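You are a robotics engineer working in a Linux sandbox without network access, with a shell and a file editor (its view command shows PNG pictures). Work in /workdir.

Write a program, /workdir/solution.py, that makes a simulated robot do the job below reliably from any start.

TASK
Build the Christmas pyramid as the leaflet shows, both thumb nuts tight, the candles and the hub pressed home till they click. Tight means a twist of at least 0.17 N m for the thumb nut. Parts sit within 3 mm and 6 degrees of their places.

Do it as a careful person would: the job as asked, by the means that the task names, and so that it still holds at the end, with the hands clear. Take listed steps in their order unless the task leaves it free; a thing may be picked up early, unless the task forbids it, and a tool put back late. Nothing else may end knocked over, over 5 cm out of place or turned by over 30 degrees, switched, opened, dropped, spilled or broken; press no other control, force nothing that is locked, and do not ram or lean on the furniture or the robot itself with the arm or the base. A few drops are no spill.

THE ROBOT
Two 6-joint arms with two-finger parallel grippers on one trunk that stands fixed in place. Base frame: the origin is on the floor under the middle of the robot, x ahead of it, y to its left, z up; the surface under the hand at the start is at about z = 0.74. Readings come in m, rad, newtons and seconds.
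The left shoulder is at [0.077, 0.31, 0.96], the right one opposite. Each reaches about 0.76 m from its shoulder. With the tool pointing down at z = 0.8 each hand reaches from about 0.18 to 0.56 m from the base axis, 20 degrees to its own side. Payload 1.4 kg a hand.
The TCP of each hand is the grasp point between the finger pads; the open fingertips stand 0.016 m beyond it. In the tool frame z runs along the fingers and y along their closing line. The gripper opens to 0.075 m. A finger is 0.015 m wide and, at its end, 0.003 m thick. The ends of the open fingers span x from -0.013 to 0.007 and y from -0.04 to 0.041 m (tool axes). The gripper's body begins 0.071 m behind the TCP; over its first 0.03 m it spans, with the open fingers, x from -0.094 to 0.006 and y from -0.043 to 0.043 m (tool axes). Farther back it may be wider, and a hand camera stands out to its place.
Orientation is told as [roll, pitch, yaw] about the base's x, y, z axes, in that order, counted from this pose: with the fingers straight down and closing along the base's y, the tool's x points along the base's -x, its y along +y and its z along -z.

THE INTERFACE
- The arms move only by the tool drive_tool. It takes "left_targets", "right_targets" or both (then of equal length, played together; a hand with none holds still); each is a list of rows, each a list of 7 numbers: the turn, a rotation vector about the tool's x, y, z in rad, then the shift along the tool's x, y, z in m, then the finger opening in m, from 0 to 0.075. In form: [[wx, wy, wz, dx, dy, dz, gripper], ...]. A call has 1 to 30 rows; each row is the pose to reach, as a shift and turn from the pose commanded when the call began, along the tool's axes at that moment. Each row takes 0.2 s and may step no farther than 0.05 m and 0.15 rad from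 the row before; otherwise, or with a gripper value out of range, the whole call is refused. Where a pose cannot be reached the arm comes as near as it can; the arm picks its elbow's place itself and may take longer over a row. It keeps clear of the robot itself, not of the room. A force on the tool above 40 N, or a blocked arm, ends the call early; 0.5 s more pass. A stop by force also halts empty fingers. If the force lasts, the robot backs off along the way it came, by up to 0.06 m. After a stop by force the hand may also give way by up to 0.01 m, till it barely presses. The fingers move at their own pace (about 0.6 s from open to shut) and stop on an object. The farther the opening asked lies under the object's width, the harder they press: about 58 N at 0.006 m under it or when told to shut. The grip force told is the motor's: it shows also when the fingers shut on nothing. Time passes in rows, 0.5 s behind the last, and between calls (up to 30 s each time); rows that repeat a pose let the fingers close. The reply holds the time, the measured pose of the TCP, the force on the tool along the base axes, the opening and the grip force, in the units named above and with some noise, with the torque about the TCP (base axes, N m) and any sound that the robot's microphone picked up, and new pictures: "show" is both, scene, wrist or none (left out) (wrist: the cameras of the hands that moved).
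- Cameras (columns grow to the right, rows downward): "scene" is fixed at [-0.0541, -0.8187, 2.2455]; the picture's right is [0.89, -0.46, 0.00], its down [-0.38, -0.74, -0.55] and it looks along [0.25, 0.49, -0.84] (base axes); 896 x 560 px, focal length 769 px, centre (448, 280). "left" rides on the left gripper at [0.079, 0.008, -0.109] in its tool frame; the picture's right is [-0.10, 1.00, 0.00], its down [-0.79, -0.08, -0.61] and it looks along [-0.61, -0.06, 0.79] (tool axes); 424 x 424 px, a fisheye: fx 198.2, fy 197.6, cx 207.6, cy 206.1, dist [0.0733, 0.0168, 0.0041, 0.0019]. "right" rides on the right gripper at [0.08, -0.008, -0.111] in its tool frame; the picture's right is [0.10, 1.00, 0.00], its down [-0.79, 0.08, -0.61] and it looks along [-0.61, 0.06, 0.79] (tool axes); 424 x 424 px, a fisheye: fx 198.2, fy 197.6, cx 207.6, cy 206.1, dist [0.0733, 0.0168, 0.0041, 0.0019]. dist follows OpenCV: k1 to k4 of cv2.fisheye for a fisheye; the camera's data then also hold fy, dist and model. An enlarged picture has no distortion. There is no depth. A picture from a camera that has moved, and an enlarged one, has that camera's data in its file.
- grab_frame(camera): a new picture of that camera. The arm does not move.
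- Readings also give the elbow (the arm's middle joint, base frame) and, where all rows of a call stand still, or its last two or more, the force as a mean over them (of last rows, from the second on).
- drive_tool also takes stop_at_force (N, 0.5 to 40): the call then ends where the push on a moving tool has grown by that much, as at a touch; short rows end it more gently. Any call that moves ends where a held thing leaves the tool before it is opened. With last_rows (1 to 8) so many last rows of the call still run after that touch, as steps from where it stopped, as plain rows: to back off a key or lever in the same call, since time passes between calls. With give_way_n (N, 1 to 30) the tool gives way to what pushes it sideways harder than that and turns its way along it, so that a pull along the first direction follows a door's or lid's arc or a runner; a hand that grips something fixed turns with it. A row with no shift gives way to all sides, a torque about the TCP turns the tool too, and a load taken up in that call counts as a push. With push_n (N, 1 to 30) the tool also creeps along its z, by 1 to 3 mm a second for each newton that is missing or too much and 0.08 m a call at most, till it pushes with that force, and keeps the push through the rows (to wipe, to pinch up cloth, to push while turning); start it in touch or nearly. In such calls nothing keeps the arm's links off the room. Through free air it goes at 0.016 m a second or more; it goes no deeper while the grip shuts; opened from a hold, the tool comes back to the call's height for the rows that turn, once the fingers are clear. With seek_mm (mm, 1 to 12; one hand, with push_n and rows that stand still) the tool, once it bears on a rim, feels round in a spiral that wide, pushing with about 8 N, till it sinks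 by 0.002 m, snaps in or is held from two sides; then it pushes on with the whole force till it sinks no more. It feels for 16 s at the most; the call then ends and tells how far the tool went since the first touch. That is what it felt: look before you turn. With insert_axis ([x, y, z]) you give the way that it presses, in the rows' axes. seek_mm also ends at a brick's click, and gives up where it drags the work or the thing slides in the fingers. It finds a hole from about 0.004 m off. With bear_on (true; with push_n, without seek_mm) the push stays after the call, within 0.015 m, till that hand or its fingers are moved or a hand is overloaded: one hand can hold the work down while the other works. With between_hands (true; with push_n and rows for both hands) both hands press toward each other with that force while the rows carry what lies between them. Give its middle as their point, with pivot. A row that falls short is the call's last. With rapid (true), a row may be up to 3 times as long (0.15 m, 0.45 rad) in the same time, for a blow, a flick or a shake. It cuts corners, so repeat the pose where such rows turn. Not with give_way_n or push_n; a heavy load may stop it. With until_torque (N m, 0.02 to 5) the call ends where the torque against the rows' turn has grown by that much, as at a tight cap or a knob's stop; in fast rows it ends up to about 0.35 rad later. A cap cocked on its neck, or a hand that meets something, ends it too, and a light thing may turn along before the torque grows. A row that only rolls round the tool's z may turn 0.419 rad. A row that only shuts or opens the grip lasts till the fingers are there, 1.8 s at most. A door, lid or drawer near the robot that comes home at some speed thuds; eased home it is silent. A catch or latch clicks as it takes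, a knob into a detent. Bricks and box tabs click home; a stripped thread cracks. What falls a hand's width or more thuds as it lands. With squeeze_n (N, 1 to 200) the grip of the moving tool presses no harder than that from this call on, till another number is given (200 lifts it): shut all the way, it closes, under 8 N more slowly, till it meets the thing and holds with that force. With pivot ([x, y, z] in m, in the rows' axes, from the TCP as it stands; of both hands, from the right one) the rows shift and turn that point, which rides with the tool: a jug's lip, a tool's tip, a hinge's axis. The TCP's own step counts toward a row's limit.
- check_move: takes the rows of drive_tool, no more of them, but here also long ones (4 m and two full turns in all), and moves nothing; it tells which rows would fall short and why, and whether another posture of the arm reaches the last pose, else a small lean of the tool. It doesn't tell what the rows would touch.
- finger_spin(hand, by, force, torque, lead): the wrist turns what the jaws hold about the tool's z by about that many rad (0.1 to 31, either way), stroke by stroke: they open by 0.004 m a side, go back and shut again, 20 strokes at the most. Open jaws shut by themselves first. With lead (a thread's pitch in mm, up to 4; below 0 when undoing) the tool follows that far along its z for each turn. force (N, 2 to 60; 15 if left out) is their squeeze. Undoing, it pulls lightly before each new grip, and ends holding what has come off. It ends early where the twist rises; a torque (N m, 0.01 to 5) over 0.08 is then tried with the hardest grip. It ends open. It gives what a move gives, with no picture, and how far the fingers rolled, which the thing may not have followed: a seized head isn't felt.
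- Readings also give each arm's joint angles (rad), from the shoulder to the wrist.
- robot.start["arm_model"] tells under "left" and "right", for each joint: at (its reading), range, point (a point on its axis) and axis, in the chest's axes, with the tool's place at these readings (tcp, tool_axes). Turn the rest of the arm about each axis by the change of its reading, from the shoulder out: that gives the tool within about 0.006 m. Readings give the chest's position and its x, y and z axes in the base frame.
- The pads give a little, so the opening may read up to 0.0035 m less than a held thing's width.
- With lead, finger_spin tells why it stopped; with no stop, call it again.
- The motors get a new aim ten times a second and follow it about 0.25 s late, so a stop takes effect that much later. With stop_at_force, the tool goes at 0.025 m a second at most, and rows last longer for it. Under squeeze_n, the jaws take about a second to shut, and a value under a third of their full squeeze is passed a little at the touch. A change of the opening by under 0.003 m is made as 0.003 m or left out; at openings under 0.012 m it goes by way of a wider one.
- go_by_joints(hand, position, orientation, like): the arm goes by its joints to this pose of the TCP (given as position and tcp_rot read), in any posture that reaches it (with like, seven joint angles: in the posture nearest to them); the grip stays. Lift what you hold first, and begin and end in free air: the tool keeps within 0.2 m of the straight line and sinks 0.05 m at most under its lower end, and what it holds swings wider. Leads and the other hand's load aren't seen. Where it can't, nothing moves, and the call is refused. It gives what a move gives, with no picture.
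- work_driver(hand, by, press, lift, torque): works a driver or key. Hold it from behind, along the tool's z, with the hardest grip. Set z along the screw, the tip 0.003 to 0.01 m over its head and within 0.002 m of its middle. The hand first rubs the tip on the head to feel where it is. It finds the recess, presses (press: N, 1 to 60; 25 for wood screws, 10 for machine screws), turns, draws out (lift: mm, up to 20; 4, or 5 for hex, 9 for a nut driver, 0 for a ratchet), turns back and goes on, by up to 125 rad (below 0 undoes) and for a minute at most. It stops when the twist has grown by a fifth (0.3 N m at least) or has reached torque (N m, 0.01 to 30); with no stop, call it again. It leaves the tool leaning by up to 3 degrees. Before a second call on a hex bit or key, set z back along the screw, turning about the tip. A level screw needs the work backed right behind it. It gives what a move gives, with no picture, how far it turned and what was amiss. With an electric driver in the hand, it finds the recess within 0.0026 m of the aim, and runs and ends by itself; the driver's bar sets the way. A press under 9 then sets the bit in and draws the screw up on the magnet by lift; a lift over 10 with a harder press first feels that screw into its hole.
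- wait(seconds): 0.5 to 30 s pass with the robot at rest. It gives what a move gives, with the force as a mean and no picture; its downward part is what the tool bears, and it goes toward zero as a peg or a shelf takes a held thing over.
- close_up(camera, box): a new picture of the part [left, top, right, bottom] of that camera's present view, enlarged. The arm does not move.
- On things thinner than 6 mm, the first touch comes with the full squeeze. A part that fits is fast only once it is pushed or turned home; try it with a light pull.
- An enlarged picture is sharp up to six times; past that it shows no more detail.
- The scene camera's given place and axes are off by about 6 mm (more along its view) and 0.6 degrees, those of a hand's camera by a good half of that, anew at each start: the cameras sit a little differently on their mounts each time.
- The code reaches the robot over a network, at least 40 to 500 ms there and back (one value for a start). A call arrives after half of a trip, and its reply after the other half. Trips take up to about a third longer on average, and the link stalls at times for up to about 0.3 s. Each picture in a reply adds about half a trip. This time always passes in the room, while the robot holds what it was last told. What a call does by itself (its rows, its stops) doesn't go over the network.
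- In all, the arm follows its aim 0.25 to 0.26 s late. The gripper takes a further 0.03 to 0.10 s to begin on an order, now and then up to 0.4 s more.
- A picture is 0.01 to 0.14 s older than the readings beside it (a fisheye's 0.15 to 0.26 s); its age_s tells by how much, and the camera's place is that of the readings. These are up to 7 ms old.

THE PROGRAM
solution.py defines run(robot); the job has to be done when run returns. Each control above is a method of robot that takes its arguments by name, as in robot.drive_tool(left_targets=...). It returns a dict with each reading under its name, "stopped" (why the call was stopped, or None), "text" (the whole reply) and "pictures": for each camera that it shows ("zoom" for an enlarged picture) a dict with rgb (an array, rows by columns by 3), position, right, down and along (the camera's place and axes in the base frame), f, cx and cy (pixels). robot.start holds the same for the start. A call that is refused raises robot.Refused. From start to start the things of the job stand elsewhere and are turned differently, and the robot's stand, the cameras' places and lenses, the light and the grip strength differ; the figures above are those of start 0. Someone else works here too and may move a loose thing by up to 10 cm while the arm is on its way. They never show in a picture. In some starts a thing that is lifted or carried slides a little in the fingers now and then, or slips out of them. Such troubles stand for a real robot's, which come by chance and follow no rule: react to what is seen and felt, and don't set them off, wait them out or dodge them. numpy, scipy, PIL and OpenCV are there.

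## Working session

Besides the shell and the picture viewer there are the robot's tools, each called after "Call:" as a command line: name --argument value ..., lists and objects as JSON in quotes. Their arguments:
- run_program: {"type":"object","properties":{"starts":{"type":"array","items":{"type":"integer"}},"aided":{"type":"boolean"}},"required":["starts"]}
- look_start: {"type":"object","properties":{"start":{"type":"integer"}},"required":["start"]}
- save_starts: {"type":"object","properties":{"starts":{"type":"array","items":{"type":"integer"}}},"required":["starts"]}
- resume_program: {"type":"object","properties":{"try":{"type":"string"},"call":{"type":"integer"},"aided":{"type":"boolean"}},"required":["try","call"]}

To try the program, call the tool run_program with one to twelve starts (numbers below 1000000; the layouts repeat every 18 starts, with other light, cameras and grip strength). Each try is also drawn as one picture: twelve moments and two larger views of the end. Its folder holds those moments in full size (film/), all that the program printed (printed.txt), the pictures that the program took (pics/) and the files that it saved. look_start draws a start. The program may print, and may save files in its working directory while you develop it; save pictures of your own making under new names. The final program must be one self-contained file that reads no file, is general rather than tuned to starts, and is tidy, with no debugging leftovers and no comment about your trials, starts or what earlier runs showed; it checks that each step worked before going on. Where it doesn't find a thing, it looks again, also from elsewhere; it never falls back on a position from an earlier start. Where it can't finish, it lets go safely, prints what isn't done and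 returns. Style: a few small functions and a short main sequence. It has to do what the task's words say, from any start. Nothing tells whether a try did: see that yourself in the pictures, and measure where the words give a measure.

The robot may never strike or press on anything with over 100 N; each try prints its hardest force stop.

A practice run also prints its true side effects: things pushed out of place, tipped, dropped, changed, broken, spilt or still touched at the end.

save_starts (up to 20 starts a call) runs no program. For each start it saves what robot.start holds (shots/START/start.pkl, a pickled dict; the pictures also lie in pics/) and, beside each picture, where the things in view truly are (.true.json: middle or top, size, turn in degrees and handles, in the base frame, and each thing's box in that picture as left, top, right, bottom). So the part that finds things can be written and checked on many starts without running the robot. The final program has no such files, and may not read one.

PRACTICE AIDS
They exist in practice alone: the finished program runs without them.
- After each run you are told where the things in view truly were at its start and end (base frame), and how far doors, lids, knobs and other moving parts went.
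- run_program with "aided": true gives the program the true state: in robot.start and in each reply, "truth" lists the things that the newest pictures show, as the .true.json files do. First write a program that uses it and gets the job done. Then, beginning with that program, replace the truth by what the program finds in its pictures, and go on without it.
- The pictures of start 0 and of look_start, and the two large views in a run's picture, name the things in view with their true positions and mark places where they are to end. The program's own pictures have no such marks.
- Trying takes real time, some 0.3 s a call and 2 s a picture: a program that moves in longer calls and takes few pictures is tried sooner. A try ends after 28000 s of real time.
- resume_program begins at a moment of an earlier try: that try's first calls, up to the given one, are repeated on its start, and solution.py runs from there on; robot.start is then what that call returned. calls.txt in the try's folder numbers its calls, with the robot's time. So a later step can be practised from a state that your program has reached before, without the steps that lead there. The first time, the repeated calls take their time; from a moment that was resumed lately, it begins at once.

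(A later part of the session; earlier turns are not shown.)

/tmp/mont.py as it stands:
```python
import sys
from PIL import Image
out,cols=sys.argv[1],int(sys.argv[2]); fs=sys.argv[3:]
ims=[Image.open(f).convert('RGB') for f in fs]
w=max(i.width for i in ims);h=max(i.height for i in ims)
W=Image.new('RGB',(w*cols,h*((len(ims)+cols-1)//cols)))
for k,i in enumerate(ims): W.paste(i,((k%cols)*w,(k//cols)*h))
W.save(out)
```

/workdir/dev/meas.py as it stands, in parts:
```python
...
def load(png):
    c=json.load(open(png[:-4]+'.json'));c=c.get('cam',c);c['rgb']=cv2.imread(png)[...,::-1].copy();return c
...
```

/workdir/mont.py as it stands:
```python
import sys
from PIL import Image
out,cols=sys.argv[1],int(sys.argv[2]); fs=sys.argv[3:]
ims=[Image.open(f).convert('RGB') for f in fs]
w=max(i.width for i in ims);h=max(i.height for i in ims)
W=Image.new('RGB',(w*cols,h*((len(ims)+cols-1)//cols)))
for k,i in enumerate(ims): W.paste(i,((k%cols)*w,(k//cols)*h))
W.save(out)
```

```bash
cd /workdir; ls; ls dev
```

```text
dev
mont.py
pics
runs
shots
solution.py
start0
__pycache__
dims.py
kin.py
meas.py
p1_maths.py
p2_shapes.py
p4_vision.py
pshapes.py
```

```bash
cd /workdir/dev; cat p1_maths.py p2_shapes.py p4_vision.py
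```

```text
"""Builds the Christmas pyramid with two arms and their hand cameras.

Every part has a small solid model. Its edges are matched to the pictures in one
Kalman filter, which also learns how far the soft arms are from their readings.
"""
import os
os.environ.setdefault('OPENBLAS_NUM_THREADS', '1')
import cv2
import numpy as np
from numpy import cos, degrees, pi, radians, sin
from numpy.linalg import inv, norm
from scipy.spatial import cKDTree
from scipy.spatial.transform import Rotation

cv2.setNumThreads(1)
MM = 1e-3
X, Y, Z = np.eye(3)
TABLE = 0.74
BOARD_TOP = TABLE + 16 * MM


# ---------------------------------------------------------------- poses

def unit(v):
    v = np.asarray(v, float)
    return v / np.maximum(norm(v, axis=-1, keepdims=True), 1e-12)


def frame(rot=None, at=(0, 0, 0)):
    pose = np.eye(4)
    if rot is not None:
        pose[:3, :3] = rot
    pose[:3, 3] = at
    return pose


def rotation(vector):
    return cv2.Rodrigues(np.array(vector, float))[0]


def rotvec(pose):
    return Rotation.from_matrix(pose[:3, :3]).as_rotvec()


def turn(vector, about=(0, 0, 0)):
    rot = rotation(vector)
    return frame(rot, about - rot @ np.asarray(about, float))


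def shift(vector):
    return frame(None, vector)


def apply(pose, points):
    return np.asarray(points, float) @ pose[:3, :3].T + pose[:3, 3]


def swing(a, b):
    """The smallest rotation vector that takes direction a to direction b."""
    axis = np.cross(a, b)
    angle = np.arctan2(norm(axis), np.dot(a, b))
    return unit(axis if norm(axis) > 1e-9 else np.cross(a, (0.6, 0.8, 0.1))) * angle


def angle_between(a, b):
    return np.arccos(np.clip(np.dot(unit(a), unit(b)), -1, 1))


def adjoint(pose):
    """Maps a small turn and shift in a frame's own axes to a twist about the origin."""
    rot, out = pose[:3, :3], np.zeros((6, 6))
    out[:3, :3] = out[3:, 3:] = rot
    out[3:, :3] = np.cross(pose[:3, 3], rot.T).T
    return out


def blend(a, b, share):
    return frame(a[:3, :3] @ rotation(share * rotvec(inv(a) @ b)), a[:3, 3] + share * (b - a)[:3, 3])


# ---------------------------------------------------------------- shapes (sizes in mm)

MATERIALS = 'table pine beech red gold steel snow wax fir walnut dark black flame ply'.split()
(TABLETOP, PINE, BEECH, RED, GOLD, STEEL, SNOW, WAX, FIR, WALNUT, DARK, BLACK, FLAME,
 PLY) = range(len(MATERIALS))


def circle(radius, z=0.0, at=(0, 0), sides=40):
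    a = np.arange(sides) * 2 * pi / sides
    return np.c_[at[0] + radius * cos(a), at[1] + radius * sin(a), np.full(sides, z)]


def rectangle(x0, x1, y0, y1, z=0.0):
    return np.array([[x0, y0, z], [x1, y0, z], [x1, y1, z], [x0, y1, z]], float)


class Shape:
    """A solid made of convex slices, with points along its edges and over its faces."""

    def __init__(self, step=1.5):
        self.step, self.edges, self.slices, self.skin = step, [], [], []

    def edge(self, a, b, normals, material, crease=False, beyond=-1):
        count = int(norm(b - a) / self.step + 0.6) or 1
        if norm(b - a) > 1e-6:
            points = (a + np.outer((np.arange(count) + 0.5) / count, b - a)) * MM
            self.edges.append(np.c_[points, np.tile([*unit(b - a), *normals[0], *normals[1], material,
                                                     crease, beyond], (count, 1))])

    def loft(self, rings, material, side=None, creases=()):
        """Joins rings that run anticlockwise, from the bottom up."""
        rings, side = np.array(rings, float), material if side is None else side
        after = np.roll(rings, -1, 1)
        walls = unit(np.cross(after[1:] - rings[:-1], rings[1:] - after[:-1]))
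        up = unit(np.cross(rings[-1], after[-1]).sum(0))
        faces = [np.tile(-up, (len(rings[0]), 1)), *walls, np.tile(up, (len(rings[0]), 1))]
        for k, ring in enumerate(rings):
            capped = k in (0, len(rings) - 1)
            for i, corner in enumerate(ring):
                self.edge(corner, after[k, i], (faces[k][i], faces[k + 1][i]), side, k in creases)
                if k:
                    self.edge(rings[k - 1, i], corner, (faces[k][i - 1], faces[k][i]), side)
            if k and np.dot(ring[0] - rings[k - 1, 0], up) > 1e-6:
                normals = np.vstack([faces[k], up, -up])
                corners = np.vstack(rings[k - 1:k + 1]) * MM
                self.slices.append((np.c_[normals, (corners @ normals.T).max(0)], material, side))
                self.cover(rings[k - 1], ring)
            if capped:
                self.cover(ring, np.tile(ring.mean(0), (len(ring), 1)))
        return self

    def cover(self, ring, other):
        steps = [np.linspace(0, 1, int(norm(d, axis=1).max() / 2.5) + 2)[:, None, None]
                 for d in (ring - np.roll(ring, 1, 0), other - ring)]
        a, b = (r + steps[0] * (np.roll(r, 1, 0) - r) for r in (ring, other))
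        self.skin.append((a + steps[1][..., None] * (b - a)).reshape(-1, 3) * MM)

    def lathe(self, profile, material, at=(0, 0), sides=32, creases=()):
        return self.loft([circle(r, z, at, sides) for r, z in profile], material, creases=creases)

    def box(self, x0, x1, y0, y1, z0, z1, material):
        return self.loft([rectangle(x0, x1, y0, y1, z) for z in (z0, z1)], material)

    def hole(self, outline, normal, material):
        for a, b in zip(outline, np.roll(outline, 1, 0)):
            inward = unit(outline.mean(0) - (a + b) / 2)
            self.edge(a, b, (normal, inward), material, beyond=DARK)
        return self

    def done(self, spacing=2.5):
        edges = np.vstack(self.edges)
        self.points, self.tangents, self.one, self.other = np.split(edges[:, :12], 4, axis=1)
        self.material, self.crease, self.beyond = edges[:, 12:].astype(int).T
        most = max(len(s[0]) for s in self.slices)
        self.planes = np.array([np.vstack([p[:1]] * (most - len(p)) + [p]) for p, _, _ in self.slices], 'f4')
        self.paint = np.array([s[1:] for s in self.slices])
        skin = np.vstack(self.skin)
        self.cloud = skin[np.unique(np.round(skin / (spacing * MM)), axis=0, return_index=True)[1]]
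        self.middle = (skin.min(0) + skin.max(0)) / 2
        self.radius = norm(skin - self.middle, axis=1).max()
        return self

    def cast(self, origin, rays):
        """How far each unit ray goes till it meets the solid, and what it meets."""
        reach, material = np.full(len(rays), np.inf), np.zeros(len(rays), int)
        offset = self.middle - origin
        near = np.flatnonzero(offset @ offset - np.maximum(rays @ offset, 0) ** 2 < self.radius ** 2)
        if len(near):
            normals = self.planes[..., :3]
            rate = np.tensordot(rays[near].astype('f4'), normals, (1, 2)) + np.float32(1e-9)
            crossing = (self.planes[..., 3] - normals @ origin.astype('f4')) / rate
            entries = np.where(rate < 0, crossing, np.float32(-9))
            entry = entries.max(2)
            entry[(entry > np.where(rate > 0, crossing, np.float32(9)).min(2)) | (entry < 0)] = np.inf
            first, rows = entry.argmin(1), np.arange(len(near))
            on_wall = entries[rows, first].argmax(1) < normals.shape[1] - 2
            reach[near], material[near] = entry[rows, first], self.paint[first, on_wall.astype(int)]
        return reach, material


# ---------------------------------------------------------------- pictures

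class View:
    """One picture with its lens; the camera is a body whose pose the filter keeps."""

    def __init__(self, picture, camera):
        self.camera, self.rgb = camera, picture['rgb']
        self.focal = np.array([picture['f'], picture.get('fy', picture['f'])])
        self.centre = np.array([picture['cx'], picture['cy']]) - 0.5
        self.size = np.array(self.rgb.shape[1::-1])
        self.bend = np.array(picture['dist']) if picture.get('model') == 'fisheye' else None
        self.smooth = cv2.GaussianBlur(self.rgb.astype('f4'), (0, 0), 0.8)

    def warp(self, theta):
        return theta * np.polyval([*self.bend[::-1], 1], theta ** 2)

    def project(self, local):
        if self.bend is None:
            return self.centre + self.focal * local[..., :2] / np.maximum(local[..., 2:], 1e-3)
        off = norm(local[..., :2], axis=-1, keepdims=True) + 1e-12
        return self.centre + self.focal * local[..., :2] / off * self.warp(np.arctan2(off, local[..., 2:]))

    def rays(self, pixels):
        flat = (pixels - self.centre) / self.focal
        if self.bend is None:
            return unit(np.c_[flat, np.ones(len(flat))])
        table = np.linspace(0, 1.6, 800)
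        theta = np.interp(norm(flat, axis=1), self.warp(table), table)[:, None]
        return np.c_[unit(flat) * sin(theta), cos(theta)]

    def holds(self, pixels, margin=3):
        inside = ((pixels > margin) & (pixels < self.size - 1 - margin)).all(-1)
        return inside if self.bend is None else inside & (norm(pixels - self.centre, axis=-1) < 230)

    def colours(self, pixels):
        return cv2.remap(self.smooth, pixels.astype('f4'), None, cv2.INTER_LINEAR,
                         borderMode=cv2.BORDER_REPLICATE)


def cast(solids, origin, rays):
    """Distance, material and number of the first solid along each ray; the table is number -1."""
    reach = np.where(rays[:, 2] < -0.02, (TABLE - origin[2]) / np.minimum(rays[:, 2], -0.02), 9.0)
    material, number = np.full(len(rays), TABLETOP), np.full(len(rays), -1)
    for k, (shape, pose) in enumerate(solids):
        found, paint = shape.cast(pose[:3, :3].T @ (origin - pose[:3, 3]), rays @ pose[:3, :3])
        nearer = found < reach
        reach[nearer], material[nearer], number[nearer] = found[nearer], paint[nearer], k
    return reach, material, number


class Outline:
    """The edge points of one solid that a view should show, with their normals in the picture."""

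    def __init__(self, view, eye, shape, pose, solids, gap=5):
        local = inv(eye) @ pose
        sight = apply(inv(local), (0, 0, 0)) - shape.points
        one, other = (np.einsum('ij,ij->i', n, sight) / norm(sight, axis=1) for n in (shape.one, shape.other))
        hole = shape.beyond >= 0
        rim = (one * other < 0) & ~hole
        keep = np.flatnonzero(rim | (np.where(hole, one, np.minimum(one, other) * shape.crease) > 0.15))
        points = apply(local, shape.points[keep])
        pixels = view.project(points)
        seen = view.holds(pixels) & (points[:, 2] > 0.02)
        cells = np.round(pixels[seen] / gap) @ (1, 4096)
        picked = np.flatnonzero(seen)[np.unique(cells, return_index=True)[1]]
        keep, points, pixels = keep[picked], points[picked], pixels[picked]
        slope = np.stack([view.project(points + 1e-5 * axis) - pixels for axis in (X, Y, Z)], -1) / 1e-5
        along = np.einsum('nij,nj->ni', slope, shape.tangents[keep] @ local[:3, :3].T)
        normal = unit(along[:, ::-1] * (1, -1))
        outward = np.where(hole[keep, None], shape.other[keep], shape.one[keep] + shape.other[keep])
        gain = np.einsum('ni,nij->nj', normal, slope)
        sign = np.where(np.einsum('nj,nj->n', gain, outward @ local[:3, :3].T) < 0, -1, 1)[:, None]
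        normal, gain = normal * sign, gain * sign
        depth, scale = norm(points, axis=1), norm(gain, axis=1)
        reach, behind, _ = cast(solids, eye[:3, 3], view.rays(pixels + 1.2 * normal) @ eye[:3, :3].T)
        ok = (reach > depth - 0.4 * MM - np.where(rim[keep], 1.2, 6) / scale) & (norm(along, axis=1) > 0.25 * scale)
        self.index = keep[ok]
        self.points, self.pixels, self.normal = shape.points[self.index], pixels[ok], normal[ok]
        self.gain, self.scale = gain[ok] @ eye[:3, :3].T, scale[ok]
        self.inside = shape.material[self.index]
        self.outside = np.where(hole[self.index], DARK, behind[ok])
        self.rows = np.c_[np.cross(apply(pose, self.points), self.gain), self.gain]
```

```bash
cd /workdir/dev; cat dims.py pshapes.py kin.py meas.py
```

```text
D=dict(
 b_r=77.85,b_h=15,b_ch=2.5,rod=62,rod_r=3,rod_h=124,cup=62,cup_r0=8.8,cup_r1=11,cup_h=28,cup_in=6.2,be_r0=12,be_r1=11,be_h=27,be_in=3.15,
 t_r=43.5,t_z0=10.5,t_z1=15.2,t_sr=3,t_h=134,tree=29,tr_r0=11,tr_z0=21.3,tr_r1=8.5,tr_z1=33.3,tr_r2=6,tr_z2=44.4,tr_h=56.8,
 c_r=10,c_h=86,c_z0=12.8,c_r1=7.7,c_z1=17.2,c_r2=9.4,c_z2=22,c_r3=7.5,c_z3=27.2,c_r4=8.4,c_in=3.55,
 k_r=5.9,k_h=50.3,k_fr=3.3,k_fz=55.3,k_top=65,
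 x_l=76,x_w=12,x_h=9.6,x_c=7.4,x_hole=62,x_in=3.7,
 n_r0=7.6,n_z0=3,n_r=12.3,n_z1=7.2,n_z2=18.8,n_r3=6,n_h=25,n_in=3,
 h_r=27,h_h=17.2,h_kr=6.5,h_kz=35,h_br=7.9,h_bz=40.1,h_top=50,h_s=19,h_sw=3.15,
 v_x0=-4,v_x1=37.5,v_w=4.35,v_h=16.1,v_p=2.8,v_pl=11,v_b0=33.8,v_b1=80,v_b2=90,v_w0=7,v_w1=20,v_w2=14,v_t=1.5,v_bz=12,v_a=30,
 l_x=139,l_y=105,r_x=139,r_y=105,tyaw=30,
 f_x1=6,f_x0=-5.5,f_t0=2.7,f_t1=6.5,f_x2=7.3,f_x3=9.8,f_t2=22,f_i2=2.8,f_z1=-11,f_x4=-25,f_x5=-80)
def make_shapes(D,only=None):
    from types import SimpleNamespace
    d=SimpleNamespace(**D);S={}
    def base():
        s=Shape().lathe([(d.b_r,0),(d.b_r,d.b_h-d.b_ch),(d.b_r-d.b_ch,d.b_h)],BEECH,sides=48)
        s.lathe([(d.be_r0,d.b_h),(d.be_r1,d.be_h)],GOLD).hole(circle(d.be_in,d.be_h,sides=16),Z,GOLD)
        for k in(-1,1):
            s.lathe([(d.rod_r,d.b_h),(d.rod_r,d.rod_h-1.2),(d.rod_r-1.2,d.rod_h)],STEEL,(k*d.rod,0),24)
            s.lathe([(d.cup_r0,d.b_h),(d.cup_r1,d.cup_h)],GOLD,(0,k*d.cup)).hole(circle(d.cup_in,d.cup_h,(0,k*d.cup),24),Z,GOLD)
        return s
    def turntable():
        s=Shape().lathe([(d.t_sr-1,0),(d.t_sr,1),(d.t_sr,d.t_h-1),(d.t_sr-1,d.t_h)],STEEL,sides=24).lathe([(d.t_r,d.t_z0),(d.t_r,d.t_z1)],SNOW,sides=48)
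        for at in circle(d.tree,sides=3):
            s.lathe([(d.tr_r0,d.tr_z0),(d.tr_r0*.45,d.tr_z1),(d.tr_r1,d.tr_z1),(d.tr_r1*.4,d.tr_z2),(d.tr_r2,d.tr_z2),(.3,d.tr_h)],FIR,at,20)
        return s
    def column():
        h=[(d.c_r,0),(d.c_r,d.c_z0),(d.c_r1,d.c_z1),(d.c_r2,d.c_z2),(d.c_r3,d.c_z3)]
        return Shape().lathe(h+[(d.c_r4,d.c_h/2)]+[(r,d.c_h-z) for r,z in h[::-1]],RED).hole(circle(d.c_in,d.c_h,sides=16),Z,RED).hole(circle(d.c_in,0,sides=16),-Z,RED)
    def candle():
        return Shape().lathe([(d.k_r,0),(d.k_r,d.k_h)],WAX).lathe([(1.5,d.k_h),(d.k_fr,d.k_fz),(.4,d.k_top)],FLAME,sides=16)
    def bar():
        o=circle(d.x_c,sides=32)[:,:2];o=np.vstack([o[np.arange(8*k,8*k+9)%32]+np.array(sg)*[d.x_l-d.x_c,d.x_w-d.x_c] for k,sg in enumerate([(1,1),(-1,1),(-1,-1),(1,-1)])])
        s=Shape().loft([np.c_[o,np.full(len(o),z)] for z in(-d.x_h/2,d.x_h/2)],WALNUT)
        for x in(-1,0,1):
            for k in(-1,1): s.hole(circle(d.x_in,k*d.x_h/2,(x*d.x_hole,0),16),k*Z,WALNUT)
        return s
    def nut():
        return Shape(1).lathe([(d.n_r0,0),(d.n_r0,d.n_z0),(d.n_r,d.n_z1),(d.n_r,d.n_z2),(d.n_r3,d.n_h)],GOLD,creases=(0,4)).hole(circle(d.n_in,0,sides=16),-Z,GOLD)
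    def hub():
        s=Shape(1).lathe([(d.h_r,0),(d.h_r,d.h_h-1),(d.h_r-1,d.h_h)],RED,sides=48).lathe([(d.h_kr,d.h_h),(d.h_kr,d.h_kz),(d.h_br,d.h_bz),(.5,d.h_top)],GOLD)
        for k in range(6): s.hole(apply(turn(Z*k*pi/3),rectangle(d.h_s-d.h_sw,d.h_s+d.h_sw,-d.h_sw,d.h_sw,d.h_h)),Z,RED)
        return s.hole(circle(3,0,sides=16),-Z,RED)
    def vane():
        s=Shape().loft([rectangle(d.v_x0,d.v_x1,-d.v_w,d.v_w,z) for z in(0,d.v_h)],BEECH)
        s.loft([rectangle(-w,w,-w,w,z) for w,z in[(d.v_p-.8,-d.v_pl),(d.v_p,1.2-d.v_pl),(d.v_p,0)]],BEECH)
        o=[(d.v_b0,-d.v_w0),(d.v_b1,-d.v_w1),(d.v_b2,-d.v_w2),(d.v_b2,d.v_w2),(d.v_b1,d.v_w1),(d.v_b0,d.v_w0)]
        M=frame(rotation(X*radians(d.v_a)),Z*d.v_bz)
        return s.loft([apply(M,np.c_[o,np.full(6,z)]) for z in(-d.v_t,d.v_t)],PLY,DARK,creases=(0,1))
    def lboard(): return Shape(3).box(-d.l_x,d.l_x,-d.l_y,d.l_y,0,16,PINE)
    def rboard(): return Shape(3).box(-d.r_x,d.r_x,-d.r_y,d.r_y,0,16,PINE)
    def finger():
        return Shape().loft([rectangle(d.f_x5,d.f_x3,d.f_i2,d.f_t2,-52),rectangle(d.f_x4,d.f_x2,0,d.f_t1,d.f_z1),rectangle(d.f_x0,d.f_x1,0,d.f_t0,16)],BLACK)
    return {f.__name__:f().done() for f in(base,turntable,column,candle,bar,nut,hub,vane,lboard,rboard,finger) if only is None or f.__name__ in only}
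import numpy as np
from scipy.spatial.transform import Rotation as Rot
np.set_printoptions(precision=4,suppress=True,linewidth=160)
R0=np.diag([-1.,1,-1])
SIDE={'left':1,'right':-1}
def T(R=np.eye(3),p=(0,0,0)):
    M=np.eye(4);M[:3,:3]=R;M[:3,3]=p;return M
def rv(w): return Rot.from_rotvec(w).as_matrix()
def lg(R): return Rot.from_matrix(R[:3,:3]).as_rotvec()
def rpy(p,a): return T(Rot.from_euler('xyz',a,degrees=True).as_matrix()@R0,p)
def read_pose(r,h): return T(Rot.from_euler('xyz',r[h+'_tcp_rot']).as_matrix()@R0,r[h+'_position'])
def read_q(r,h): return np.array(r[h+'_joint angles'])[[0,1,3,4,5,6]]
REF=np.array([0,0,np.pi/2,np.pi/2,np.pi/2,0])
def chain(h,q):
    s=SIDE[h]
    P=np.array([[.06,0,0],[.08,0,0],[.08,0,.264],[.325,0,.324],[.325,0,.25],[.325,0,.2147]])+[0,.3*s,.96]
    A=np.array([[0,0,-s],[0,1,0],[0,1,0],[0,1,0],[s,0,0],[0,0,s]],float)
    M=np.eye(4);ps=[];as_=[]
    for j in range(6):
        ps.append(M[:3,:3]@P[j]+M[:3,3]);as_.append(M[:3,:3]@A[j])
        Q=rv(A[j]*(q[j]-REF[j]));M=M@T(Q,P[j]-Q@P[j])
    return M@T(R0,[.281,.3*s,1.0437]),np.array(ps),np.array(as_)
def fk(h,q): return chain(h,q)[0]
def jac(h,q):
    M,P,A=chain(h,q); return np.vstack([np.cross(A,M[:3,3]-P).T,A.T])
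def ik(h,M):
    s=SIDE[h]
    W=M[:3,3]+M[:3,:3]@[-.044,0,-.1663]-[.06,.3*s,.96]
    a=np.arctan2(W[1],W[0])
    Q=rv([0,0,-a])@M[:3,:3]@R0
    b,c,d=Rot.from_matrix(Q).as_euler('YXZ')
    x=np.hypot(W[0],W[1])-.02+.074*np.sin(b); z=W[2]+.074*np.cos(b)
    l1,l2,e=.264,np.hypot(.245,.06),np.arctan2(.06,.245)
    k=(x*x+z*z-l1*l1-l2*l2)/(2*l1*l2)
    if abs(k)>1: return None
    g=np.arccos(k); q2=np.arctan2(x,z)-np.arctan2(l2*np.sin(g),l1+l2*np.cos(g)); q3=g+e
    return np.array([-s*a,q2,q3,b+np.pi-q2-q3,np.pi/2+s*c,s*d])
class Arm:
    def __init__(s,robot,h):
        s.robot=robot;s.h=h;s.r=robot.start;s.cmd=read_pose(s.r,h);s.g=.075
    def rows(s,Ms,g=None,**k):
        if g is not None: s.g=g
        I=np.linalg.inv(s.cmd)
        rows=[[float(v) for v in [*lg(I@M),*(I@M)[:3,3],s.g]] for M in Ms]
        s.r=s.robot.drive_tool(**{s.h+'_targets':rows},**k); s.cmd=Ms[-1]; return s.r
    def go(s,M,g=None,n=1,**k):
        w=lg(s.cmd[:3,:3].T@M[:3,:3]);d=M[:3,3]-s.cmd[:3,3]
        n=max(n,int(max(np.linalg.norm(w)/.12,np.linalg.norm(d)/.03))+1)
        return s.rows([T(s.cmd[:3,:3]@rv(w*i/n),s.cmd[:3,3]+d*i/n) for i in range(1,n+1)],g,**k)
    @property
    def q(s): return read_q(s.r,s.h)
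    @property
    def pose(s): return read_pose(s.r,s.h)
import json,pickle,sys,glob
for f in('p1_maths','p2_shapes','dims','pshapes','p4_vision'): exec(open(f'/workdir/dev/{f}.py').read())
np.set_printoptions(precision=2,suppress=True,linewidth=170)
def campose(c): return frame(Rotation.from_matrix(np.array([c['right'],c['down'],c['along']]).T).as_matrix(),c['position'])
def load(png):
    c=json.load(open(png[:-4]+'.json'));c=c.get('cam',c);c['rgb']=cv2.imread(png)[...,::-1].copy();return c
def lab(c):
    l=np.log(c+12);return np.stack([l.mean(-1)*.45,l[...,0]-l[...,1],l[...,1]-l[...,2]],-1)
def peaks(view,o,L):
    d=np.arange(-L-1,L+2);t=o.normal[:,::-1]*(1,-1)
    pr=np.mean([view.colours(o.pixels[:,None]+d[None,:,None]*o.normal[:,None]+k*t[:,None]) for k in(-1.5,0,1.5)],0)
    g=norm(lab(pr[:,2:])-lab(pr[:,:-2]),axis=-1);gl=norm(pr[:,2:]-pr[:,:-2],axis=-1)
    pk=(gl[:,1:-1]>=gl[:,2:])&(gl[:,1:-1]>gl[:,:-2]);sub=.5*(gl[:,:-2]-gl[:,2:])/np.minimum(gl[:,:-2]-2*gl[:,1:-1]+gl[:,2:],-1e-6)
    s=np.where(pk,np.clip(g[:,1:-1]-.015,0,.2),0);return d[2:-2]+np.where(pk,sub,0),s/.2
def draw(view,eye,solids,z=1,gap=5):
    im=cv2.resize(view.rgb,None,fx=z,fy=z,interpolation=cv2.INTER_CUBIC).copy()
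    for sh,p in solids:
        o=Outline(view,eye,sh,p,solids,gap)
        for u in o.pixels: cv2.circle(im,tuple(int(v) for v in np.round(((u+.5)*z-.5)*16)),14,(0,0,255),-1,cv2.LINE_AA,4)
    return im[...,::-1]
def coarse(view,eye,solids,R=70):
    f=lab(view.smooth);gx=cv2.Sobel(f,-1,1,0)/4;gy=cv2.Sobel(f,-1,0,1)/4
    os_=[Outline(view,eye,sh,p,solids,8) for sh,p in solids];px=np.vstack([o.pixels for o in os_]);n=np.vstack([o.normal for o in os_])
    b=np.round(np.arctan2(n[:,1],n[:,0])/pi*8).astype(int)%8;sc=np.zeros((2*R+1,2*R+1))
    for k in range(8):
        m=np.clip(norm(gx*cos(k*pi/8)+gy*sin(k*pi/8),axis=-1)-.02,0,.1);m=np.pad(cv2.GaussianBlur(m,(0,0),2.5),R)
        for u,v in np.round(px[b==k]).astype(int): sc+=m[v:v+2*R+1,u:u+2*R+1]
    v,u=np.unravel_index(sc.argmax(),sc.shape);c=px.mean(0)[None]
    return eye@turn(swing(view.rays(c+[u-R,v-R])[0],view.rays(c)[0]))
def bundle(views,objs,D,free,sig,S=None,dsig=1.):
    """views: dict(view,eye(list ref index)), objs: dict(kind,pose,sd)"""
    kinds={o['kind'] for o in objs};S=make_shapes(D,kinds)
    cams=list({id(v['cam']):v['cam'] for v in views}.values());ents=cams+objs
    for e in ents: e.setdefault('pose0',e['pose'].copy())
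    n=6*len(ents)+len(free);D0=dict(D)
    PRE=dict(b='base',rod='base',cup='base',be='base',t='turntable',tree='turntable',tr='turntable',c='column',k='candle',x='bar',n='nut',h='hub',v='vane',l='lboard',r='rboard',f='finger')
    dS=None
    for it,s in enumerate(sig):
        usefree=free if s<=4 else []
        if usefree:
            S=make_shapes(D,kinds)
            dS={f:(PRE[f.split('_')[0]],(make_shapes({**D,f:D[f]+1e-5},[PRE[f.split('_')[0]]])[PRE[f.split('_')[0]]].points-S[PRE[f.split('_')[0]]].points)/1e-5) for f in free}
        H=np.zeros((n,n));b=np.zeros(n);st=[]
        for i,e in enumerate(ents):
            sl=slice(6*i,6*i+6);A=np.kron(np.eye(2),e['pose'][:3,:3]);W=1/np.array(e['sd'])**2
            r=np.r_[rotvec(e['pose0']@inv(e['pose'])),(e['pose0']-e['pose'])[:3,3]]
            H[sl,sl]+=A.T@np.diag(W)@A;b[sl]+=A.T@(W*r)
        for k,f in enumerate(free): j=6*len(ents)+k;H[j,j]+=1/dsig**2;b[j]+=(D0[f]-D[f])/dsig**2
        for v in views:
            cam=v['cam'];ci=[id(c) for c in cams].index(id(cam));mine=[o for o in objs if o['set']==v['set']];solids=[(S[o['kind']],o['pose']) for o in mine]
            for o in mine:
                if v.get('only') and not any(o is x for x in v['only']): continue
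                oi=[id(e) for e in ents].index(id(o));ol=Outline(v['view'],cam['pose'],S[o['kind']],o['pose'],solids)
                if len(ol.pixels)<3: continue
                d,w=peaks(v['view'],ol,int(2.5*s)+3);p=w*np.exp(-.5*(d/s)**2);wt=p.sum(1)/(p.sum(1)+.03);m=(p*d).sum(1)/(p.sum(1)+1e-9)
                J=np.zeros((len(m),n));J[:,6*oi:6*oi+6]=ol.rows@adjoint(o['pose']);J[:,6*ci:6*ci+6]=-ol.rows@adjoint(cam['pose'])
                for k,f in enumerate(usefree):
                    if dS[f][0]==o['kind']: J[:,6*len(ents)+k]=np.einsum('ij,ij->i',dS[f][1][ol.index]@o['pose'][:3,:3].T,ol.gain)
                wt=wt/max(s,1)**2;H+=J.T@(J*wt[:,None]);b+=J.T@(wt*m);st.append((o['kind'],len(m),round(float(np.mean((np.abs(m)<1)&(p.sum(1)>.03))),2)))
        x=np.linalg.solve(H,b)
        for i,e in enumerate(ents): e['pose']=e['pose']@frame(rotation(x[6*i:6*i+3]),x[6*i+3:6*i+6])
        for k,f in enumerate(usefree): D[f]+=x[6*len(ents)+k]
    sd=np.sqrt(np.diag(inv(H)))[6*len(ents):]
    return S,st,sd
KIND={'pyramid base':'base','turntable':'turntable','column':'column','battery candle':'candle','cross bar':'bar','thumb nut':'nut','vane hub':'hub','vane':'vane'}
def truth(s):
    T={}
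    for c in['scene','left','right']:
        for t in json.load(open(f'/workdir/shots/{s}/pics/000_{c}.true.json'))['things']: T[(t['name'],tuple(t['centre']))]=t
    return list(T.values())
def from_truth(t,S):
    k=KIND[t['name']];R=rotation(Z*radians(t['yaw']));return dict(kind=k,pose=frame(R,t['centre']-R@S[k].middle),sd=[1e-3,1e-3,.02,6e-4,6e-4,4e-4])
def objects(s,S,tag):
    T=truth(s);objs=[from_truth(t,S) for t in T if t['tilt']==0]
    col=sorted([t for t in T if t['name']=='column'],key=lambda t:t['centre'][0]);R=rotation(Z*radians(col[0]['yaw']+90))
    objs.append(dict(kind='lboard',pose=frame(R,np.r_[col[0]['centre'][:2],.74]-R@[.042,-.06,0]),sd=[1e-4,1e-4,.02,2e-3,2e-3,1e-4]))
    V=[t for t in T if t['name']=='vane'];yaws=[t['yaw'] for t in V];y=max(yaws,key=yaws.count);R=rotation(Z*radians(y+90))
    P=np.array([t['centre'] for t in V if t['yaw']==y])@R;p=np.array([P[:,0].max()-.030,P[:,1].min()+.051,.74])
    objs.append(dict(kind='rboard',pose=frame(R,R@p),sd=[1e-4,1e-4,.02,2e-3,2e-3,1e-4]))
    for o in objs:
        o['set']=tag
        if o['kind']=='turntable': o['pose']=o['pose']@turn(Z*radians(D.get('tyaw',0)));o['sd']=[.01,.01,.1,1e-3,1e-3,4e-4]
        if o['kind']=='vane': o['sd']=[.01,.01,.02,1e-3,1e-3,1e-3];o['pose'][2,3]=.756
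    return objs
```

View /workdir/start0/pics/000_scene.png

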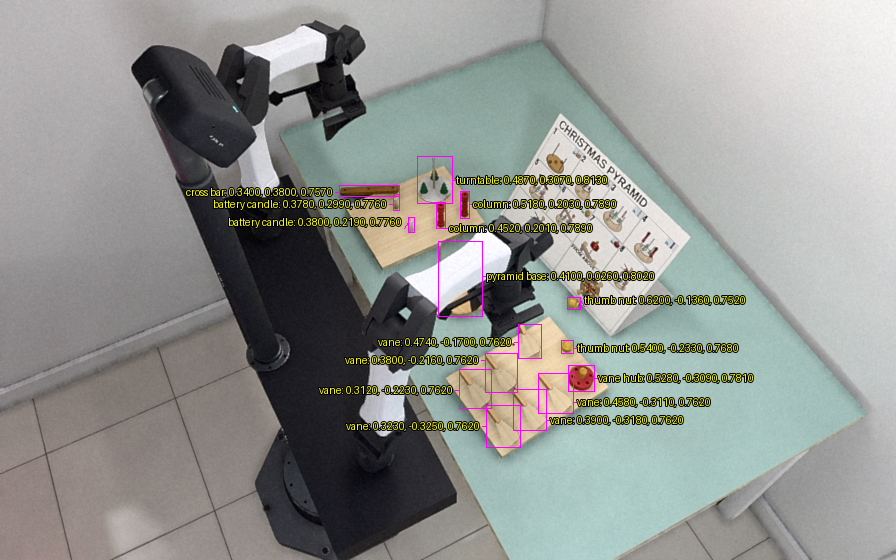

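```bash
cd /workdir; ls runs; ls pics | head; ls start0/pics; cat shots/0/pics/000_scene.true.json | head -c 1500; python3 - <<'E'
import pickle
s=pickle.load(open('/workdir/shots/0/start.pkl','rb'))
print(s.keys()); print(s['text'])
print({k:(v if k!='rgb' else v.shape) for k,v in s['pictures']['left'].items()})
E
```

```text
002_start0
003_start15
004_start14
005_start15
006_start13
006_start14
006_start7
006_start9
007_start4
007_start5
008_start4
008_start5
008_start7
009_start10
009_start15
009_start3
000_left.json
000_left.png
000_right.json
000_right.png
000_scene.json
000_scene.png
{"time_s": 0.0, "things": [{"name": "pyramid base", "centre": [0.41, 0.026, 0.802], "size": [0.155, 0.155, 0.124], "yaw": -72.0, "tilt": 0, "foot_top_z": [0.74, 0.864], "box": [438, 241, 482, 316]}, {"name": "turntable", "centre": [0.487, 0.307, 0.813], "size": [0.087, 0.087, 0.134], "yaw": -88.0, "tilt": 0, "foot_top_z": [0.746, 0.88], "box": [417, 156, 452, 203]}, {"name": "column", "centre": [0.452, 0.201, 0.789], "size": [0.02, 0.02, 0.086], "yaw": -88.0, "tilt": 0, "foot_top_z": [0.746, 0.832], "box": [436, 202, 445, 228]}, {"name": "column", "centre": [0.518, 0.203, 0.789], "size": [0.02, 0.02, 0.086], "yaw": -88.0, "tilt": 0, "foot_top_z": [0.746, 0.832], "box": [460, 191, 469, 218]}, {"name": "cross bar", "centre": [0.34, 0.38, 0.757], "size": [0.152, 0.024, 0.01], "yaw": 150.0, "tilt": 15, "foot_top_z": [0.739, 0.775], "box": [339, 185, 399, 196]}, {"name": "vane", "centre": [0.312, -0.223, 0.762], "size": [0.094, 0.036, 0.035], "yaw": -84.0, "tilt": 0, "foot_top_z": [0.745, 0.78], "box": [459, 369, 491, 408]}, {"name": "vane", "centre": [0.323, -0.325, 0.762], "size": [0.094, 0.036, 0.035], "yaw": -84.0, "tilt": 0, "foot_top_z": [0.745, 0.78], "box": [486, 405, 520, 447]}, {"name":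 "vane", "centre": [0.38, -0.216, 0.762], "size": [0.094, 0.036, 0.035], "yaw": -84.0, "tilt": 0, "foot_top_z": [0.745, 0.78], "box": [485, 353, 517, 392]}, {"name": "vane", "centre": [0.39, -0.318, 0.762], "size": [0.094, 0.036, 0.035], "yaw": -84.0, "tilt": 0, "foot_top_z": [0.745, 0.78]dict_keys(['stopped', 'text', 't', 'left_position', 'left_tcp_rot', 'left_force', 'left_wrist_torque', 'left_gripper_width', 'left_gripper_force', 'left_joint angles', 'left_elbow', 'right_position', 'right_tcp_rot', 'right_force', 'right_wrist_torque', 'right_gripper_width', 'right_gripper_force', 'right_joint angles', 'right_elbow', 'chest position', 'chest axes', 'pictures', 'arm_model'])
t: 0.0
left_position: [0.2726, 0.4459, 0.9574]
left_tcp_rot: [0.016, 0.007, 0.005]
left_force: [-0.9, -0.5, 0.4]
left_wrist_torque: [0.0, 0.0, -0.02]
left_gripper_width: 0.0749
left_gripper_force: 0.0
left_joint angles: [-0.508, 0.091, 0.0, 1.822, 1.227, 1.588, -0.503]
left_elbow: [0.0979, 0.3209, 1.2229]
right_position: [0.3405, -0.2013, 0.9835]
right_tcp_rot: [0.011, -0.009, 0.002]
right_force: [-0.6, 0.0, -0.2]
right_wrist_torque: [0.0, 0.0, -0.01]
right_gripper_width: 0.0749
right_gripper_force: 0.2
right_joint angles: [0.291, 0.246, 0.0, 1.532, 1.351, 1.562, 0.29]
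right_elbow: [0.1409, -0.276, 1.216]
chest position: [-0.0, 0.0, 0.9602]
chest axes: [[1.0, 0.0, 0.0], [0.0, 1.0, 0.0], [0.0, 0.0, 1.0]]
{'position': array([0.1946, 0.451 , 1.0674]), 'right': array([0.0921, 0.9956, 0.0142]), 'down': array([ 0.7914, -0.0818,  0.6058]), 'along': array([ 0.6043, -0.0446, -0.7955]), 'f': 198.2, 'cx': 207.6, 'cy': 206.1, 'fy': 197.6, 'dist': array([0.0733, 0.0168, 0.0041, 0.0019]), 'model': 'fisheye', 'age_s': 0.168, 'rgb': (424, 424, 3)}
```

```bash
cd /workdir; ls runs/005_start15/pics | grep png | tr '\n' ' '; echo; ls runs/002_start0/pics | grep png | tr '\n' ' '; python3 mont.py /tmp/m.png 4 $(ls runs/005_start15/pics/*.png | head -13 | tail -12)
```

```text
000_left.png 000_right.png 000_scene.png 002_right.png 002_scene.png 003_right.png 004_zoom.png 005_zoom.png 006_zoom.png 007_right.png 008_zoom.png 009_zoom.png 012_left.png 012_scene.png 013_zoom.png 014_zoom.png 015_left.png 015_scene.png 016_zoom.png 017_zoom.png 
000_left.png 000_right.png 000_scene.png 001_zoom.png 002_zoom.png 003_zoom.png 004_zoom.png 005_zoom.png 006_zoom.png 007_zoom.png 008_zoom.png 
```

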